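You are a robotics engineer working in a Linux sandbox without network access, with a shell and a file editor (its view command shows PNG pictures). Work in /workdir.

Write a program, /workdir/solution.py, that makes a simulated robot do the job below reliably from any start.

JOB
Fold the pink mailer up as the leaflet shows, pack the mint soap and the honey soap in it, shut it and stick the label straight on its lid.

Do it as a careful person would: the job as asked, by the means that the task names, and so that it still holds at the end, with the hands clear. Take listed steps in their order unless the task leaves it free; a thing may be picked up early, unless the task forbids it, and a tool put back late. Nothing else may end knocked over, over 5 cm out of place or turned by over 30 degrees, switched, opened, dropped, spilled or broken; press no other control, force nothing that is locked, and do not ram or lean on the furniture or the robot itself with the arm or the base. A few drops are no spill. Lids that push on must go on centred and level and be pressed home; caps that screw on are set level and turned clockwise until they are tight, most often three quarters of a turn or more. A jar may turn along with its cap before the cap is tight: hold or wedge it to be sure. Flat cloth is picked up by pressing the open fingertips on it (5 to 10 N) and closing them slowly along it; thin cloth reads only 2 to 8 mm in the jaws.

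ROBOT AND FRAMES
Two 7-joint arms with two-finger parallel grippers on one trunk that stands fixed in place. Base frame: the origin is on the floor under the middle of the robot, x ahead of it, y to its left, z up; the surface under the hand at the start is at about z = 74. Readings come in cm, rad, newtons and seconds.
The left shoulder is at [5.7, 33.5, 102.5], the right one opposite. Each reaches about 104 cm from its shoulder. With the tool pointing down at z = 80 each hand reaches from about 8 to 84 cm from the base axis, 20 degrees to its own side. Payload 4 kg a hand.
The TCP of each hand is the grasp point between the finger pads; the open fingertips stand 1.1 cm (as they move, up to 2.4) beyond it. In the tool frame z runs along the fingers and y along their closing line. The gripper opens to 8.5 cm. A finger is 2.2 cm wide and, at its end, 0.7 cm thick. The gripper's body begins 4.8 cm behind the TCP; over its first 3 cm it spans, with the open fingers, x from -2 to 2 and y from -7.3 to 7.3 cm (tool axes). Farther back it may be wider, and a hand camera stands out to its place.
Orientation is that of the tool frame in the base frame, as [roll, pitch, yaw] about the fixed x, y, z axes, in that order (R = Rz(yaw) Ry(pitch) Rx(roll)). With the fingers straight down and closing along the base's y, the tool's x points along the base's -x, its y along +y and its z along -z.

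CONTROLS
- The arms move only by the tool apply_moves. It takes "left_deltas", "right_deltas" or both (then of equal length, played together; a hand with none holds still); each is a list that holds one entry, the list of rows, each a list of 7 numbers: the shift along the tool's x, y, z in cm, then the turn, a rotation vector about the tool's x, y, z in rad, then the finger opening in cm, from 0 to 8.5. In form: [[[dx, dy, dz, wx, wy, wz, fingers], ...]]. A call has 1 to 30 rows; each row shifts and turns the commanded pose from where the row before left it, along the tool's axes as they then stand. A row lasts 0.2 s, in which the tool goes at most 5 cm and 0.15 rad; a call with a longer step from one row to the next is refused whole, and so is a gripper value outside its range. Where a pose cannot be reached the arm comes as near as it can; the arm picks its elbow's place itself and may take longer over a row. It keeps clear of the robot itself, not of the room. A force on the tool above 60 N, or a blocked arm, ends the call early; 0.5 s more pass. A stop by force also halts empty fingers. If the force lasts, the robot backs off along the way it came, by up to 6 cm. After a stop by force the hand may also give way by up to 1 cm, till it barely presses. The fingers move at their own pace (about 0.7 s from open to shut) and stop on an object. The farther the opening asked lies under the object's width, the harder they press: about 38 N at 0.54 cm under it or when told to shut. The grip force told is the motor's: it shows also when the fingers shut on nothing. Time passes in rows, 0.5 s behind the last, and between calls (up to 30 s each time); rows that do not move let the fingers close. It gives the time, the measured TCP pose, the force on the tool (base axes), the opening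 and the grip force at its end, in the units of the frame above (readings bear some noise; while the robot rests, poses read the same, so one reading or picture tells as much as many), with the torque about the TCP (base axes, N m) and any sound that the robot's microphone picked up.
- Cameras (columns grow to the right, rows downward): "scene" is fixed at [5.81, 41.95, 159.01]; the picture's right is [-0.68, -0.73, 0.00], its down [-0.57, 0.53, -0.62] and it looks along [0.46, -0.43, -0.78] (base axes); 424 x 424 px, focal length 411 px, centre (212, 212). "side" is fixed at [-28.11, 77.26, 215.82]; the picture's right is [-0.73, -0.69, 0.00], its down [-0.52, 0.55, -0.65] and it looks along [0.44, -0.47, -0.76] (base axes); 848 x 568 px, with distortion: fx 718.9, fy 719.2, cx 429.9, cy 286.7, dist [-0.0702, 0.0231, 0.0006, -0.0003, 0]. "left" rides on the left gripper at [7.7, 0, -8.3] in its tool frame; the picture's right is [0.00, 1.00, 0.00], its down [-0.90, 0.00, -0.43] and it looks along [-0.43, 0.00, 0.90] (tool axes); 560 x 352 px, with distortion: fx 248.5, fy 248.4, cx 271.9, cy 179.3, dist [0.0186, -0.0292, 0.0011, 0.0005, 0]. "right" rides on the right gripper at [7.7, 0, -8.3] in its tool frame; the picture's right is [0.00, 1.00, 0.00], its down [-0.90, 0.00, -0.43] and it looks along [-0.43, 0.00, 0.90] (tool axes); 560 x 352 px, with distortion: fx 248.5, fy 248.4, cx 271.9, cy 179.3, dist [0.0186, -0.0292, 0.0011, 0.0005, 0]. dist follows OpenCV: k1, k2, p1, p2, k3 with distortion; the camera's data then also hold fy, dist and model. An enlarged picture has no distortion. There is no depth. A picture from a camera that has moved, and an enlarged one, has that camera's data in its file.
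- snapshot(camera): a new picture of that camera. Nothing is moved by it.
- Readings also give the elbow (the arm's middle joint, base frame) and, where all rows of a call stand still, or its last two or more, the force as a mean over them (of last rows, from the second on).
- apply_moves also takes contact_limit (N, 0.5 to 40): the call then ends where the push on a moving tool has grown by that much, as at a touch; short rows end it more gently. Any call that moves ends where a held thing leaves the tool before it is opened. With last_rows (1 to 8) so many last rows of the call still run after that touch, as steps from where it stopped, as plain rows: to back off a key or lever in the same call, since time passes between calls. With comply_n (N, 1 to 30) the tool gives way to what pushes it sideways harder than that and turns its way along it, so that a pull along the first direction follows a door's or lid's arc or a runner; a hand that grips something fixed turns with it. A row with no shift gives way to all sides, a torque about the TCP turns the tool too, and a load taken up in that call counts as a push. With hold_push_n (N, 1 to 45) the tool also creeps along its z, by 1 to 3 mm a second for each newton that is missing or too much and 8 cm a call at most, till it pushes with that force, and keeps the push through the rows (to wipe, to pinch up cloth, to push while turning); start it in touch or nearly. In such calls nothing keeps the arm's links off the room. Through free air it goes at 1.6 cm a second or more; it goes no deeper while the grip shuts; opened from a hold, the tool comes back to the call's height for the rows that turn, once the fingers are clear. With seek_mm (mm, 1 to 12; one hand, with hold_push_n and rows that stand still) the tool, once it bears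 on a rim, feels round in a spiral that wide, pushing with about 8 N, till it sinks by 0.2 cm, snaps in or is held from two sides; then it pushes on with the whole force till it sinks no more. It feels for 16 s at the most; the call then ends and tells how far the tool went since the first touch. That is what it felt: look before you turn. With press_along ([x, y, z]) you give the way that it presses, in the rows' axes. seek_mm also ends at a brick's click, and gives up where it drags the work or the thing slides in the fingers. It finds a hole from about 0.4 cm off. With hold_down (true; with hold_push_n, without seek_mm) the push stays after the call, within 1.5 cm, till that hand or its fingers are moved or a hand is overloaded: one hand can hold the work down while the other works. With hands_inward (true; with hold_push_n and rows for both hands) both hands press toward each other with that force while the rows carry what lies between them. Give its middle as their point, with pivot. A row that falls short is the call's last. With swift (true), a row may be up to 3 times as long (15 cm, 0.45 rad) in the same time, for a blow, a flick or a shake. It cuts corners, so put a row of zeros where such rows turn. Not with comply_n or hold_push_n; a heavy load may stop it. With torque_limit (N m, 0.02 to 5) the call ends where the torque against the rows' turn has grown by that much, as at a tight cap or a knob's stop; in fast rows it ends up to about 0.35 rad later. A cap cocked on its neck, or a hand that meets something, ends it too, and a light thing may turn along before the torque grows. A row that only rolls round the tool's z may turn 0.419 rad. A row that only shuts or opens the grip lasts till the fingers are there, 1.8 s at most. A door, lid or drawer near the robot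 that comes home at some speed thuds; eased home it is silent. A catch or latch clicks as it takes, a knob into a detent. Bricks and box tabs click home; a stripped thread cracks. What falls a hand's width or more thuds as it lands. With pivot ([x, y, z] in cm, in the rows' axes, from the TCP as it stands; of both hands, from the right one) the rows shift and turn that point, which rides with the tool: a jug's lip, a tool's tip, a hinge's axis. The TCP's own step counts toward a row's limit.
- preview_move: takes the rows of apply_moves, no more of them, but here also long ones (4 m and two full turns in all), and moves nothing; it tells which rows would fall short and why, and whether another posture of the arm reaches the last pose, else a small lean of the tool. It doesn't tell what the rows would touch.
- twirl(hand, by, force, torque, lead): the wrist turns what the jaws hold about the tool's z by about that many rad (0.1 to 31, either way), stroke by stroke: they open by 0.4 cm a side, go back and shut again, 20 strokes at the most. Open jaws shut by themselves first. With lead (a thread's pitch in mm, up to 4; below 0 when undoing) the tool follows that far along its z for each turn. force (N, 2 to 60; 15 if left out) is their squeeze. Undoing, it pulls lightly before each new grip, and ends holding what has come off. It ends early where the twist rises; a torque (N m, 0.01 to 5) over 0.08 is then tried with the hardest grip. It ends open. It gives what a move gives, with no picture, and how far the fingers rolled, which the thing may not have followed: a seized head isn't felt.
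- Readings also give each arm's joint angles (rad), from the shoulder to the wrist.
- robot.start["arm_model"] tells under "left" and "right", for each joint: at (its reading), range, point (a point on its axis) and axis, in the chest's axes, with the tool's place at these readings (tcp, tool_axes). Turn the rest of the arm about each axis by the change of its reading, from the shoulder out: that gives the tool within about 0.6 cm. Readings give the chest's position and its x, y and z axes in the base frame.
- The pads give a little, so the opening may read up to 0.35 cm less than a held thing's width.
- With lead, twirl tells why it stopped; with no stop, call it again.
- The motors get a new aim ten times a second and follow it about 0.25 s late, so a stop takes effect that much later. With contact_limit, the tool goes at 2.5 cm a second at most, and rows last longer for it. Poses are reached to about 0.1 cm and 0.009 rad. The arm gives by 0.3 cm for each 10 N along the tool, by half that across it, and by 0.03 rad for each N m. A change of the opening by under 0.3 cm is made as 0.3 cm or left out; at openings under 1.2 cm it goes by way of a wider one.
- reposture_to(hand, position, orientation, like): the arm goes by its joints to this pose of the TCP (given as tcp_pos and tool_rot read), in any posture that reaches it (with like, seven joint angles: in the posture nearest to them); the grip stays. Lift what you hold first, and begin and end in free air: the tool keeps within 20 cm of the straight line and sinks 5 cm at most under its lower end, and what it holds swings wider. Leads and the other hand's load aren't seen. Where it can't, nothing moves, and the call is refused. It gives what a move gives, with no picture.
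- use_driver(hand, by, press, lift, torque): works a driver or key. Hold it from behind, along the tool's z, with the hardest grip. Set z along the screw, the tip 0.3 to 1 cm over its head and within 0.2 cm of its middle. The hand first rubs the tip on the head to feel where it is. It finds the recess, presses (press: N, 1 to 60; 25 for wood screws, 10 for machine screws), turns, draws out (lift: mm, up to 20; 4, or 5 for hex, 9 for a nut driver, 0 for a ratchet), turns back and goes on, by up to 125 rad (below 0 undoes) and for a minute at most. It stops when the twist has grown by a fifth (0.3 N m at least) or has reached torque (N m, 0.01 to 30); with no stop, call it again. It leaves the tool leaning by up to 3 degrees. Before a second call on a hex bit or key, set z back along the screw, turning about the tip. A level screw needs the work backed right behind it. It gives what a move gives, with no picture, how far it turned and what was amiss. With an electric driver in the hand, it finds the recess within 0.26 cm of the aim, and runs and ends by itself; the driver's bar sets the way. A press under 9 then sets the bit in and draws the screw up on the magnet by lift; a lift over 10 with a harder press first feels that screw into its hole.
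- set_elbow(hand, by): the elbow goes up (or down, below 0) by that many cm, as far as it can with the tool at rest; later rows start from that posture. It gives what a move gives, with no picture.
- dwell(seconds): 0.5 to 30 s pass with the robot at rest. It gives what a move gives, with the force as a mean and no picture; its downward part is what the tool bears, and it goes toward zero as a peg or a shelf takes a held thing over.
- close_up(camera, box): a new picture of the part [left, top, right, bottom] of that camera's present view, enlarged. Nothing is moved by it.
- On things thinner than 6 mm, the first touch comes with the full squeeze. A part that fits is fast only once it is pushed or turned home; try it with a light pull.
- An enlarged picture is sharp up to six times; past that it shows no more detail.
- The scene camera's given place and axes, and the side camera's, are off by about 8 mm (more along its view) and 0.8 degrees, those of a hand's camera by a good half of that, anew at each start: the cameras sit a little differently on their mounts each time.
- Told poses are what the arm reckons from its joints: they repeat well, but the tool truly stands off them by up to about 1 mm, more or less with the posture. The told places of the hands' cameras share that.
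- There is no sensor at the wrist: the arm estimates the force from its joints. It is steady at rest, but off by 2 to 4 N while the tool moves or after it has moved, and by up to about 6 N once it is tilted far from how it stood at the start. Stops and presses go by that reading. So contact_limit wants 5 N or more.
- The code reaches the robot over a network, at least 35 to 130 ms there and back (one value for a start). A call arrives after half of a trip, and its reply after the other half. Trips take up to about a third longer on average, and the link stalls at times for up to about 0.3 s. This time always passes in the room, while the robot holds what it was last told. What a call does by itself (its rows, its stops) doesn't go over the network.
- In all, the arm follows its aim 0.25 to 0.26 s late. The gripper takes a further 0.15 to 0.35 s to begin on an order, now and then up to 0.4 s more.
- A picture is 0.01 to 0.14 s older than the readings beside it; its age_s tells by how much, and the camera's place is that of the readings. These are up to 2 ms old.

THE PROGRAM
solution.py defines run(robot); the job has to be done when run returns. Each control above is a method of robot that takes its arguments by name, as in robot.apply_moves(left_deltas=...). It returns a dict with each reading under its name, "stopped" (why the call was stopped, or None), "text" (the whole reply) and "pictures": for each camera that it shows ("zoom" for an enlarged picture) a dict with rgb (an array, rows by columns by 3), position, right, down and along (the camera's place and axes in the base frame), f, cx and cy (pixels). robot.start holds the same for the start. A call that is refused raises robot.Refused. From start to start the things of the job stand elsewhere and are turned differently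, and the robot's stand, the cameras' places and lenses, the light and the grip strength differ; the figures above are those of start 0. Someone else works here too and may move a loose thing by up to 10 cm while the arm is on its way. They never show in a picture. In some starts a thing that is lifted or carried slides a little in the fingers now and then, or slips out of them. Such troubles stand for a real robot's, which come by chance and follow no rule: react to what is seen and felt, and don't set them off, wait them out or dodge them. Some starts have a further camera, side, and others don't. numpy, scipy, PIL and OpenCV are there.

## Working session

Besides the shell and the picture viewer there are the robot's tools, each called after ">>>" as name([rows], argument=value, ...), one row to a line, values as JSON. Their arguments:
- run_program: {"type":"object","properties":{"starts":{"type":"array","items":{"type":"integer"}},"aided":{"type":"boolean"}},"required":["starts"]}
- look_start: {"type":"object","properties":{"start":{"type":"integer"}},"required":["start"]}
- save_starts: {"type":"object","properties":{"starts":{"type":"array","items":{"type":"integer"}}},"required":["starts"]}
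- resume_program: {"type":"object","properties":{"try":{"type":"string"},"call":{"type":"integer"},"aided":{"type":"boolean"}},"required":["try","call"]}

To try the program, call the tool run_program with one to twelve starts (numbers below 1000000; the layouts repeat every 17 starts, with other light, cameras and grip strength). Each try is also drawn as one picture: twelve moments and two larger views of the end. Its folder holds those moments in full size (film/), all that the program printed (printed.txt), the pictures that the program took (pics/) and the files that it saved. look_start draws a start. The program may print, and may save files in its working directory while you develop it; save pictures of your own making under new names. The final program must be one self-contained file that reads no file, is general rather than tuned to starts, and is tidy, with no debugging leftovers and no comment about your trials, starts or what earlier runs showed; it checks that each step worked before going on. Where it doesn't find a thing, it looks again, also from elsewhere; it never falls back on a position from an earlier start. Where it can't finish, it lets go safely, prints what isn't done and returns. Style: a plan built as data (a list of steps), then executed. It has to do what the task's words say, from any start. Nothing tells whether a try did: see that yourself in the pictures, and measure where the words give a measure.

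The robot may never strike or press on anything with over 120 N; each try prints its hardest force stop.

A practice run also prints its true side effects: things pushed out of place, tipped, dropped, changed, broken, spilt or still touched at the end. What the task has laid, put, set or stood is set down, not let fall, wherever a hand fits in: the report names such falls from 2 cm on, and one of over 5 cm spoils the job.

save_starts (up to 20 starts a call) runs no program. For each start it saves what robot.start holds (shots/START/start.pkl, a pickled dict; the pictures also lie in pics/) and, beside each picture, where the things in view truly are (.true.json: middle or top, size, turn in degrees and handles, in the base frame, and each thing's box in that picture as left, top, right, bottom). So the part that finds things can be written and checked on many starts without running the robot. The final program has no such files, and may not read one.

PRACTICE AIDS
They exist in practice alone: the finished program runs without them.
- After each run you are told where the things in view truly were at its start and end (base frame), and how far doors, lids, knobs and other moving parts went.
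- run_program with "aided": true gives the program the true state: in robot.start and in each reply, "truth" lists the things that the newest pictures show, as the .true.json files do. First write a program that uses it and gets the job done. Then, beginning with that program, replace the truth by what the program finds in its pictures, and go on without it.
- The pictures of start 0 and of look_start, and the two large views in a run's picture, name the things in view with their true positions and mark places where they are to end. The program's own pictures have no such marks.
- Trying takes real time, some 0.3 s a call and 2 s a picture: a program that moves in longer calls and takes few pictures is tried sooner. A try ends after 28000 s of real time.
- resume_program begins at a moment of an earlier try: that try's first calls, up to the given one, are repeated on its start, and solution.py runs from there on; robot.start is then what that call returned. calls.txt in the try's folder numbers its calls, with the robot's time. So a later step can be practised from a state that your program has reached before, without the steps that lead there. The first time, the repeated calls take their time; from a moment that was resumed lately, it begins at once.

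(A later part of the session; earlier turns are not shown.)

>>> run_program(starts=[306,307,308,309,310,311])

```text
start 306: the program ran to its end; ended at 821 s after 446 calls; force stops 0; side effects: none; picture: runs/075_start306/film.png
truly, at the start (base frame, cm): pink mailer middle [53.2, 4.1, 74.1], turned -165.0 degrees; mint soap middle [38.8, 17.8, 75.0], turned 150.0 degrees; pink mailer inside top [53.3, 3.7, 74.2], turned -165.0 degrees; honey soap middle [52.9, 35.5, 75.0], turned -131.0 degrees; label middle [60.1, -35.9, 81.5], turned -107.0 degrees; pink mailer lid middle [57.0, -10.7, 74.1], turned to -0.0 degrees (shut 90.0, open 0.0); pink mailer right lid wing middle [47.0, -13.4, 74.1], turned to 0.0 degrees (shut 90.0, open 0.0); pink mailer tuck flap middle [58.8, -17.7, 74.1], turned to -0.0 degrees (shut 90.0, open 0.0); pink mailer back wall middle [55.1, -3.3, 74.1], turned to -0.0 degrees (shut 90.0, open 0.0); pink mailer front wall middle [51.2, 11.5, 74.1], turned to 0.0 degrees (shut 90.0, open 0.0); pink mailer right back ear middle [44.4, -5.9, 74.1], turned to 0.0 degrees (shut 90.0, open 0.0); pink mailer left front ear middle [61.9, 14.2, 74.1], turned to -0.0 degrees (shut 90.0, open 0.0); pink mailer left lid wing middle [67.0, -8.2, 74.1], turned to 0.0 degrees (shut 90.0, open 0.0); pink mailer right front ear middle [40.7, 8.7, 74.1], turned to -0.0 degrees (shut 90.0, open 0.0); pink mailer right outer wall middle [41.6, 1.1, 74.1], turned to -0.0 degrees (shut 90.0, open 0.0); pink mailer left back ear middle [65.7, -0.4, 74.1], turned to 0.0 degrees (shut 90.0, open 0.0)
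truly, at the end (base frame, cm): pink mailer middle [48.4, -1.1, 74.1], turned -89.0 degrees; mint soap middle [48.6, 3.4, 75.2], turned -1.0 degrees; pink mailer inside top [48.8, -1.1, 74.2], turned -89.0 degrees; honey soap middle [48.6, -3.1, 75.2], turned -179.0 degrees; label middle [48.2, -3.3, 79.6], turned -91.0 degrees; pink mailer left wall top middle [48.3, 7.8, 79.7], turned to 88.3 degrees (shut 90.0, open 0.0); pink mailer right wall top middle [48.5, -10.0, 79.7], turned to 87.8 degrees (shut 90.0, open 0.0); pink mailer left outer wall middle [48.3, 8.0, 76.9], turned to 89.5 degrees (shut 90.0, open 0.0); pink mailer left lid wing middle [48.4, 7.2, 77.4], turned to 89.0 degrees (shut 90.0, open 0.0); pink mailer left back ear middle [51.1, 7.8, 76.7], turned to 89.4 degrees (shut 90.0, open 0.0); pink mailer right outer wall middle [48.5, -10.2, 76.9], turned to 89.5 degrees (shut 90.0, open 0.0); pink mailer right lid wing middle [48.5, -9.4, 77.4], turned to 89.0 degrees (shut 90.0, open 0.0); pink mailer left inner wall middle [48.3, 7.5, 77.0], turned to 90.9 degrees (shut 90.0, open 0.0); pink mailer right back ear middle [51.2, -9.9, 76.7], turned to 89.4 degrees (shut 90.0, open 0.0); pink mailer right inner wall middle [48.5, -9.7, 77.0], turned to 91.4 degrees (shut 90.0, open 0.0); pink mailer left front ear middle [45.5, 7.8, 76.7], turned to 89.4 degrees (shut 90.0, open 0.0)
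truly, parts that move: pink mailer lid turns from 90 (shut) to 0 (open) degrees: -0 at the start, -3.1 to 91.5 on the way, 91.5 at the end; pink mailer right lid wing turns from 90 (shut) to 0 (open) degrees: 0 at the start, 0 to 165.4 on the way, 89 at the end; pink mailer tuck flap turns from 90 (shut) to 0 (open) degrees: -0 at the start, -0 to 111.9 on the way, 88 at the end; pink mailer back wall turns from 90 (shut) to 0 (open) degrees: -0 at the start, -0 to 149.9 on the way, 91 at the end; pink mailer front wall turns from 90 (shut) to 0 (open) degrees: 0 at the start, 0 to 140 on the way, 89.4 at the end; pink mailer right back ear turns from 90 (shut) to 0 (open) degrees: 0 at the start, -22.1 to 155.1 on the way, 89.4 at the end; pink mailer left front ear turns from 90 (shut) to 0 (open) degrees: -0 at the start, -4.9 to 160.4 on the way, 89.4 at the end; pink mailer left lid wing turns from 90 (shut) to 0 (open) degrees: 0 at the start, -0.4 to 165.9 on the way, 89 at the end
The mailer is folded, packed, shut and labelled.

start 307: the program ran to its end; ended at 838 s after 445 calls; force stops 0; side effects: none; picture: runs/075_start307/film.png
truly, at the start (base frame, cm): pink mailer middle [44.2, 3.5, 74.1], turned -73.0 degrees; mint soap middle [58.9, 30.0, 75.0], turned 132.0 degrees; pink mailer inside top [44.6, 3.6, 74.2], turned -73.0 degrees; honey soap middle [47.2, 33.5, 75.0], turned 43.0 degrees; label middle [59.0, -26.0, 81.5], turned -76.0 degrees; pink mailer right outer wall middle [47.7, -7.9, 74.1], turned to -0.0 degrees (shut 90.0, open 0.0); pink mailer right wall top middle [48.6, -10.8, 74.1], turned to -0.0 degrees (shut 90.0, open 0.0); pink mailer right front ear middle [40.3, -9.2, 74.1], turned to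 -0.0 degrees (shut 90.0, open 0.0); pink mailer right inner wall middle [49.5, -13.6, 74.1], turned to -0.0 degrees (shut 90.0, open 0.0); pink mailer right back ear middle [54.6, -4.7, 74.1], turned to 0.0 degrees (shut 90.0, open 0.0); pink mailer left inner wall middle [38.9, 20.6, 74.1], turned to -0.0 degrees (shut 90.0, open 0.0); pink mailer front wall middle [36.9, 1.2, 74.1], turned to 0.0 degrees (shut 90.0, open 0.0); pink mailer left wall top middle [39.8, 17.8, 74.1], turned to -0.0 degrees (shut 90.0, open 0.0); pink mailer left back ear middle [48.1, 16.2, 74.1], turned to 0.0 degrees (shut 90.0, open 0.0); pink mailer left outer wall middle [40.7, 14.9, 74.1], turned to -0.0 degrees (shut 90.0, open 0.0); pink mailer left lid wing middle [55.8, 17.9, 74.1], turned to 0.0 degrees (shut 90.0, open 0.0)
truly, at the end (base frame, cm): pink mailer middle [48.2, 10.8, 74.1], turned -89.0 degrees; mint soap middle [48.5, 15.3, 75.2], turned 177.0 degrees; pink mailer inside top [48.6, 10.8, 74.2], turned -89.0 degrees; honey soap middle [48.4, 8.7, 75.2], turned 0.0 degrees; label middle [48.1, 8.5, 79.6], turned -91.0 degrees; pink mailer left wall top middle [48.1, 19.6, 79.7], turned to 88.2 degrees (shut 90.0, open 0.0); pink mailer right wall top middle [48.3, 1.9, 79.7], turned to 88.7 degrees (shut 90.0, open 0.0); pink mailer left outer wall middle [48.1, 19.9, 76.9], turned to 89.5 degrees (shut 90.0, open 0.0); pink mailer left lid wing middle [48.1, 19.0, 77.4], turned to 89.4 degrees (shut 90.0, open 0.0); pink mailer right outer wall middle [48.3, 1.7, 76.9], turned to 89.5 degrees (shut 90.0, open 0.0); pink mailer right lid wing middle [48.3, 2.5, 77.4], turned to 89.0 degrees (shut 90.0, open 0.0); pink mailer left back ear middle [50.9, 19.6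, 76.7], turned to 89.4 degrees (shut 90.0, open 0.0); pink mailer right back ear middle [51.0, 1.9, 76.7], turned to 89.4 degrees (shut 90.0, open 0.0); pink mailer left inner wall middle [48.1, 19.3, 77.0], turned to 91.1 degrees (shut 90.0, open 0.0); pink mailer right inner wall middle [48.3, 2.2, 77.0], turned to 90.6 degrees (shut 90.0, open 0.0); label stand middle [62.3, -25.1, 77.7], turned -76.0 degrees
truly, parts that move: pink mailer right outer wall turns from 90 (shut) to 0 (open) degrees: -0 at the start, -0 to 89.8 on the way, 89.5 at the end; pink mailer right wall top turns from 90 (shut) to 0 (open) degrees: -0 at the start, -0 to 101.8 on the way, 88.7 at the end; pink mailer right front ear turns from 90 (shut) to 0 (open) degrees: -0 at the start, -6.1 to 160.6 on the way, 89.4 at the end; pink mailer right inner wall turns from 90 (shut) to 0 (open) degrees: -0 at the start, -0 to 106.1 on the way, 90.6 at the end; pink mailer right back ear turns from 90 (shut) to 0 (open) degrees: 0 at the start, -23 to 155.6 on the way, 89.4 at the end; pink mailer left inner wall turns from 90 (shut) to 0 (open) degrees: -0 at the start, -0 to 107.2 on the way, 91.1 at the end; pink mailer front wall turns from 90 (shut) to 0 (open) degrees: 0 at the start, 0 to 140.7 on the way, 89.4 at the end; pink mailer left wall top turns from 90 (shut) to 0 (open) degrees: -0 at the start, -0 to 102.1 on the way, 88.2 at the end
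The mailer is folded, packed, shut and labelled.

start 308: the program ran to its end; ended at 853 s after 433 calls; force stops 0; side effects: none; picture: runs/075_start308/film.png
truly, at the start (base frame, cm): pink mailer middle [32.6, 4.7, 74.1], turned -57.0 degrees; mint soap middle [35.2, 35.6, 75.0], turned -26.0 degrees; pink mailer inside top [32.9, 4.9, 74.2], turned -57.0 degrees; honey soap middle [50.1, 22.9, 75.2], turned 15.0 degrees; label middle [40.1, -30.9, 81.5], turned -98.0 degrees; pink mailer right inner wall middle [42.4, -10.3, 74.1], turned to -0.0 degrees (shut 90.0, open 0.0); pink mailer right back ear middle [44.9, -0.4, 74.1], turned to -0.0 degrees (shut 90.0, open 0.0); pink mailer right wall top middle [40.8, -7.8, 74.1], turned to -0.0 degrees (shut 90.0, open 0.0); mailer leaflet middle [72.1, 5.0, 87.3], turned -87.0 degrees; pink mailer right lid wing middle [51.1, 4.5, 74.1], turned to -0.0 degrees (shut 90.0, open 0.0); pink mailer right outer wall middle [39.1, -5.3, 74.1], turned to -0.0 degrees (shut 90.0, open 0.0); pink mailer tuck flap middle [51.5, 17.0, 74.1], turned to -0.0 degrees (shut 90.0, open 0.0); pink mailer left lid wing middle [39.9, 21.8, 74.1], turned to 0.0 degrees (shut 90.0, open 0.0); pink mailer right front ear middle [32.3, -8.6, 74.1], turned to -0.0 degrees (shut 90.0, open 0.0); pink mailer lid middle [45.4, 13.1, 74.1], turned to 0.0 degrees (shut 90.0, open 0.0); label stand middle [43.6, -31.3, 77.7], turned -98.0 degrees
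truly, at the end (base frame, cm): pink mailer middle [48.8, 4.5, 74.1], turned -90.0 degrees; mint soap middle [49.1, 8.8, 75.2], turned 178.0 degrees; pink mailer inside top [49.2, 4.5, 74.2], turned -90.0 degrees; honey soap middle [49.1, 2.3, 75.2], turned 1.0 degrees; label middle [48.6, 2.3, 79.6], turned -91.0 degrees; pink mailer left wall top middle [48.7, 13.4, 79.7], turned to 88.5 degrees (shut 90.0, open 0.0); pink mailer right wall top middle [48.9, -4.3, 79.7], turned to 88.9 degrees (shut 90.0, open 0.0); label stand middle [43.6, -31.3, 77.7], turned -98.0 degrees; pink mailer left outer wall middle [48.7, 13.6, 76.9], turned to 89.5 degrees (shut 90.0, open 0.0); pink mailer left lid wing middle [48.7, 12.8, 77.4], turned to 89.0 degrees (shut 90.0, open 0.0); pink mailer right outer wall middle [48.9, -4.6, 76.9], turned to 89.5 degrees (shut 90.0, open 0.0); pink mailer right lid wing middle [48.9, -3.8, 77.4], turned to 88.9 degrees (shut 90.0, open 0.0); pink mailer left back ear middle [51.5, 13.4, 76.7], turned to 89.4 degrees (shut 90.0, open 0.0); pink mailer right back ear middle [51.6, -4.3, 76.7], turned to 89.4 degrees (shut 90.0, open 0.0); pink mailer left inner wall middle [48.7, 13.1, 77.0], turned to 90.8 degrees (shut 90.0, open 0.0); pink mailer right inner wall middle [48.9, -4.1, 77.0], turned to 90.4 degrees (shut 90.0, open 0.0)
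truly, parts that move: pink mailer right inner wall turns from 90 (shut) to 0 (open) degrees: -0 at the start, -0 to 106.6 on the way, 90.4 at the end; pink mailer right back ear turns from 90 (shut) to 0 (open) degrees: -0 at the start, -24.6 to 156.1 on the way, 89.4 at the end; pink mailer right wall top turns from 90 (shut) to 0 (open) degrees: -0 at the start, -0 to 101.9 on the way, 88.9 at the end; pink mailer right lid wing turns from 90 (shut) to 0 (open) degrees: -0 at the start, -0 to 165.3 on the way, 88.9 at the end; pink mailer right outer wall turns from 90 (shut) to 0 (open) degrees: -0 at the start, -0 to 89.8 on the way, 89.5 at the end; pink mailer tuck flap turns from 90 (shut) to 0 (open) degrees: -0 at the start, -0 to 112.2 on the way, 88 at the end; pink mailer left lid wing turns from 90 (shut) to 0 (open) degrees: 0 at the start, -0.5 to 166.7 on the way, 89 at the end; pink mailer right front ear turns from 90 (shut) to 0 (open) degrees: -0 at the start, -6.3 to 160.3 on the way, 89.4 at the end
The mailer is folded, packed, shut and labelled.

start 309: the program ran to its end; ended at 880 s after 449 calls; force stops 0; side effects: none; picture: runs/075_start309/film.png
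truly, at the start (base frame, cm): pink mailer middle [35.6, 8.3, 74.1], turned -41.0 degrees; mint soap middle [30.8, 36.6, 75.0], turned 166.0 degrees; pink mailer inside top [35.8, 8.6, 74.2], turned -41.0 degrees; honey soap middle [41.8, 44.0, 75.0], turned -176.0 degrees; label middle [30.9, -18.1, 81.5], turned -124.0 degrees; pink mailer front wall middle [30.5, 2.5, 74.1], turned to 0.0 degrees (shut 90.0, open 0.0); pink mailer right front ear middle [38.9, -4.6, 74.1], turned to -0.0 degrees (shut 90.0, open 0.0); pink mailer right outer wall middle [44.5, 0.5, 74.1], turned to -0.0 degrees (shut 90.0, open 0.0); pink mailer right wall top middle [46.8, -1.5, 74.1], turned to -0.0 degrees (shut 90.0, open 0.0); pink mailer right back ear middle [48.8, 6.8, 74.1], turned to 0.0 degrees (shut 90.0, open 0.0); pink mailer back wall middle [40.6, 14.1, 74.1], turned to -0.0 degrees (shut 90.0, open 0.0); pink mailer right inner wall middle [49.0, -3.5, 74.1], turned to -0.0 degrees (shut 90.0, open 0.0); pink mailer left front ear middle [22.3, 9.8, 74.1], turned to -0.0 degrees (shut 90.0, open 0.0); pink mailer left outer wall middle [26.6, 16.1, 74.1], turned to -0.0 degrees (shut 90.0, open 0.0); pink mailer right lid wing middle [53.4, 13.1, 74.1], turned to 0.0 degrees (shut 90.0, open 0.0); pink mailer lid middle [45.6, 19.8, 74.1], turned to -0.0 degrees (shut 90.0, open 0.0)
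truly, at the end (base frame, cm): pink mailer middle [48.8, 16.1, 74.1], turned -87.0 degrees; mint soap middle [48.9, 20.7, 75.2], turned 1.0 degrees; pink mailer inside top [49.2, 16.1, 74.2], turned -87.0 degrees; honey soap middle [49.0, 14.1, 75.2], turned 3.0 degrees; label middle [48.7, 13.9, 79.6], turned -88.0 degrees; mailer leaflet middle [71.4, -4.7, 87.3], turned -100.0 degrees; pink mailer right wall top middle [49.2, 7.3, 79.7], turned to 88.0 degrees (shut 90.0, open 0.0); pink mailer left wall top middle [48.3, 25.0, 79.7], turned to 88.7 degrees (shut 90.0, open 0.0); pink mailer right outer wall middle [49.2, 7.0, 76.9], turned to 89.5 degrees (shut 90.0, open 0.0); pink mailer right lid wing middle [49.2, 7.9, 77.4], turned to 89.0 degrees (shut 90.0, open 0.0); pink mailer left outer wall middle [48.3, 25.2, 76.9], turned to 89.5 degrees (shut 90.0, open 0.0); pink mailer left lid wing middle [48.3, 24.4, 77.4], turned to 89.0 degrees (shut 90.0, open 0.0); pink mailer left back ear middle [51.0, 25.1, 76.7], turned to 89.4 degrees (shut 90.0, open 0.0); pink mailer right inner wall middle [49.2, 7.6, 77.0], turned to 91.3 degrees (shut 90.0, open 0.0); pink mailer left inner wall middle [48.3, 24.7, 77.0], turned to 90.6 degrees (shut 90.0, open 0.0); pink mailer right back ear middle [51.9, 7.4, 76.7], turned to 89.4 degrees (shut 90.0, open 0.0)
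truly, parts that move: pink mailer front wall turns from 90 (shut) to 0 (open) degrees: 0 at the start, 0 to 140.8 on the way, 89.4 at the end; pink mailer right front ear turns from 90 (shut) to 0 (open) degrees: -0 at the start, -6.4 to 159.3 on the way, 89.4 at the end; pink mailer right outer wall turns from 90 (shut) to 0 (open) degrees: -0 at the start, -0 to 89.7 on the way, 89.5 at the end; pink mailer right wall top turns from 90 (shut) to 0 (open) degrees: -0 at the start, -0 to 100.7 on the way, 88 at the end; pink mailer right back ear turns from 90 (shut) to 0 (open) degrees: 0 at the start, -22.6 to 155 on the way, 89.4 at the end; pink mailer back wall turns from 90 (shut) to 0 (open) degrees: -0 at the start, -0 to 150.1 on the way, 91 at the end; pink mailer right inner wall turns from 90 (shut) to 0 (open) degrees: -0 at the start, -0 to 105.7 on the way, 91.3 at the end; pink mailer left front ear turns from 90 (shut) to 0 (open) degrees: -0 at the start, -6.4 to 161.3 on the way, 89.4 at the end
The mailer is folded, packed, shut and labelled.

start 310: the program ran to its end; ended at 910 s after 484 calls; force stops 0; side effects: none; picture: runs/075_start310/film.png
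truly, at the start (base frame, cm): pink mailer middle [53.1, 21.2, 74.1], turned 106.0 degrees; mint soap middle [39.8, 38.9, 75.0], turned -98.0 degrees; pink mailer inside top [52.7, 21.1, 74.2], turned 106.0 degrees; honey soap middle [66.7, 44.3, 75.0], turned -5.0 degrees; label middle [42.0, -29.4, 81.5], turned -68.0 degrees; pink mailer right inner wall middle [48.1, 38.3, 74.1], turned to -0.0 degrees (shut 90.0, open 0.0); pink mailer right wall top middle [48.9, 35.5, 74.1], turned to -0.0 degrees (shut 90.0, open 0.0); pink mailer right outer wall middle [49.8, 32.6, 74.1], turned to -0.0 degrees (shut 90.0, open 0.0); pink mailer right back ear middle [42.8, 29.6, 74.1], turned to 0.0 degrees (shut 90.0, open 0.0); pink mailer right front ear middle [57.3, 33.8, 74.1], turned to -0.0 degrees (shut 90.0, open 0.0); pink mailer right lid wing middle [35.5, 26.7, 74.1], turned to 0.0 degrees (shut 90.0, open 0.0); pink mailer left lid wing middle [41.3, 6.9, 74.1], turned to 0.0 degrees (shut 90.0, open 0.0); pink mailer back wall middle [45.7, 19.0, 74.1], turned to -0.0 degrees (shut 90.0, open 0.0); pink mailer front wall middle [60.5, 23.3, 74.1], turned to 0.0 degrees (shut 90.0, open 0.0); pink mailer left back ear middle [49.0, 8.5, 74.1], turned to 0.0 degrees (shut 90.0, open 0.0); pink mailer tuck flap middle [31.5, 14.8, 74.1], turned to -0.0 degrees (shut 90.0, open 0.0)
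truly, at the end (base frame, cm): pink mailer middle [48.3, 7.9, 74.1], turned -90.0 degrees; mint soap middle [48.6, 12.5, 75.2], turned 178.0 degrees; pink mailer inside top [48.7, 7.9, 74.2], turned -90.0 degrees; honey soap middle [48.5, 5.9, 75.2], turned 0.0 degrees; label middle [48.1, 5.8, 79.6], turned -92.0 degrees; pink mailer right wall top middle [48.3, -1.0, 79.7], turned to 88.2 degrees (shut 90.0, open 0.0); pink mailer left wall top middle [48.4, 16.8, 79.7], turned to 88.5 degrees (shut 90.0, open 0.0); label stand middle [45.3, -28.1, 77.7], turned -68.0 degrees; pink mailer right outer wall middle [48.3, -1.2, 76.9], turned to 89.5 degrees (shut 90.0, open 0.0); pink mailer right lid wing middle [48.3, -0.4, 77.4], turned to 89.0 degrees (shut 90.0, open 0.0); pink mailer right back ear middle [51.0, -1.0, 76.7], turned to 89.4 degrees (shut 90.0, open 0.0); pink mailer left outer wall middle [48.4, 17.0, 76.9], turned to 89.5 degrees (shut 90.0, open 0.0); pink mailer left lid wing middle [48.4, 16.2, 77.4], turned to 89.0 degrees (shut 90.0, open 0.0); pink mailer right inner wall middle [48.3, -0.7, 77.0], turned to 91.0 degrees (shut 90.0, open 0.0); pink mailer left back ear middle [51.1, 16.8, 76.7], turned to 89.4 degrees (shut 90.0, open 0.0); pink mailer left inner wall middle [48.4, 16.5, 77.0], turned to 90.8 degrees (shut 90.0, open 0.0)
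truly, parts that move: pink mailer right inner wall turns from 90 (shut) to 0 (open) degrees: -0 at the start, -0 to 107.4 on the way, 91 at the end; pink mailer right wall top turns from 90 (shut) to 0 (open) degrees: -0 at the start, -0 to 102.3 on the way, 88.2 at the end; pink mailer right outer wall turns from 90 (shut) to 0 (open) degrees: -0 at the start, -0 to 90.4 on the way, 89.5 at the end; pink mailer right back ear turns from 90 (shut) to 0 (open) degrees: 0 at the start, -23.3 to 154.6 on the way, 89.4 at the end; pink mailer right front ear turns from 90 (shut) to 0 (open) degrees: -0 at the start, -4.8 to 160.9 on the way, 89.4 at the end; pink mailer right lid wing turns from 90 (shut) to 0 (open) degrees: 0 at the start, 0 to 165.6 on the way, 89 at the end; pink mailer left lid wing turns from 90 (shut) to 0 (open) degrees: 0 at the start, -0.4 to 166 on the way, 89 at the end; pink mailer back wall turns from 90 (shut) to 0 (open) degrees: -0 at the start, -0.1 to 150.4 on the way, 91 at the end
The mailer is folded, packed, shut and labelled.

start 311: the program ran to its end; ended at 860 s after 468 calls; force stops 0; side effects: none; picture: runs/075_start311/film.png
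truly, at the start (base frame, cm): pink mailer middle [55.7, 4.8, 74.1], turned -91.0 degrees; mint soap middle [61.2, 30.6, 75.0], turned -138.0 degrees; pink mailer inside top [56.1, 4.8, 74.2], turned -91.0 degrees; honey soap middle [51.7, 29.9, 75.0], turned 7.0 degrees; label middle [53.1, -28.4, 81.5], turned -60.0 degrees; label stand middle [56.1, -26.6, 77.7], turned -60.0 degrees; pink mailer right inner wall middle [55.4, -13.0, 74.1], turned to -0.0 degrees (shut 90.0, open 0.0); pink mailer right wall top middle [55.4, -10.1, 74.1], turned to -0.0 degrees (shut 90.0, open 0.0); pink mailer right outer wall middle [55.5, -7.1, 74.1], turned to -0.0 degrees (shut 90.0, open 0.0); pink mailer right front ear middle [48.0, -6.0, 74.1], turned to -0.0 degrees (shut 90.0, open 0.0); pink mailer right back ear middle [63.0, -6.2, 74.1], turned to 0.0 degrees (shut 90.0, open 0.0); pink mailer left inner wall middle [55.9, 22.7, 74.1], turned to -0.0 degrees (shut 90.0, open 0.0); pink mailer left front ear middle [48.3, 15.9, 74.1], turned to -0.0 degrees (shut 90.0, open 0.0); pink mailer left wall top middle [55.9, 19.8, 74.1], turned to -0.0 degrees (shut 90.0, open 0.0); pink mailer left outer wall middle [55.9, 16.7, 74.1], turned to -0.0 degrees (shut 90.0, open 0.0); pink mailer right lid wing middle [70.9, -5.7, 74.1], turned to 0.0 degrees (shut 90.0, open 0.0)
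truly, at the end (base frame, cm): pink mailer middle [50.5, 9.2, 74.1], turned -90.0 degrees; mint soap middle [50.8, 13.8, 75.2], turned 178.0 degrees; pink mailer inside top [50.9, 9.2, 74.2], turned -90.0 degrees; honey soap middle [50.8, 7.3, 75.2], turned 0.0 degrees; label middle [50.4, 7.0, 79.6], turned -91.0 degrees; pink mailer left wall top middle [50.5, 18.1, 79.7], turned to 88.7 degrees (shut 90.0, open 0.0); pink mailer right wall top middle [50.6, 0.4, 79.7], turned to 88.5 degrees (shut 90.0, open 0.0); label stand middle [56.1, -26.6, 77.7], turned -60.0 degrees; pink mailer left outer wall middle [50.5, 18.3, 76.9], turned to 89.5 degrees (shut 90.0, open 0.0); pink mailer left lid wing middle [50.5, 17.5, 77.4], turned to 89.0 degrees (shut 90.0, open 0.0); pink mailer right outer wall middle [50.6, 0.1, 76.9], turned to 89.5 degrees (shut 90.0, open 0.0); pink mailer right lid wing middle [50.6, 1.0, 77.4], turned to 89.0 degrees (shut 90.0, open 0.0); pink mailer left back ear middle [53.2, 18.1, 76.7], turned to 89.4 degrees (shut 90.0, open 0.0); pink mailer left inner wall middle [50.5, 17.8, 77.0], turned to 90.5 degrees (shut 90.0, open 0.0); pink mailer right back ear middle [53.3, 0.4, 76.7], turned to 89.4 degrees (shut 90.0, open 0.0); pink mailer right inner wall middle [50.6, 0.7, 77.0], turned to 90.7 degrees (shut 90.0, open 0.0)
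truly, parts that move: pink mailer right inner wall turns from 90 (shut) to 0 (open) degrees: -0 at the start, -0 to 105.5 on the way, 90.7 at the end; pink mailer right wall top turns from 90 (shut) to 0 (open) degrees: -0 at the start, -0 to 101.7 on the way, 88.5 at the end; pink mailer right outer wall turns from 90 (shut) to 0 (open) degrees: -0 at the start, -0 to 89.8 on the way, 89.5 at the end; pink mailer right front ear turns from 90 (shut) to 0 (open) degrees: -0 at the start, -6 to 160.1 on the way, 89.4 at the end; pink mailer right back ear turns from 90 (shut) to 0 (open) degrees: 0 at the start, -24.7 to 155.6 on the way, 89.4 at the end; pink mailer left inner wall turns from 90 (shut) to 0 (open) degrees: -0 at the start, -0 to 106.6 on the way, 90.5 at the end; pink mailer left front ear turns from 90 (shut) to 0 (open) degrees: -0 at the start, -6 to 159.8 on the way, 89.4 at the end; pink mailer left wall top turns from 90 (shut) to 0 (open) degrees: -0 at the start, -0 to 102.4 on the way, 88.7 at the end
The mailer is folded, packed, shut and labelled.
```

```bash
cd /workdir && md5sum solution.py dev/clean_075.py
```

```text
54e0f5a0ffde8309b2f8123c5449dc8d  solution.py
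54e0f5a0ffde8309b2f8123c5449dc8d  dev/clean_075.py
```

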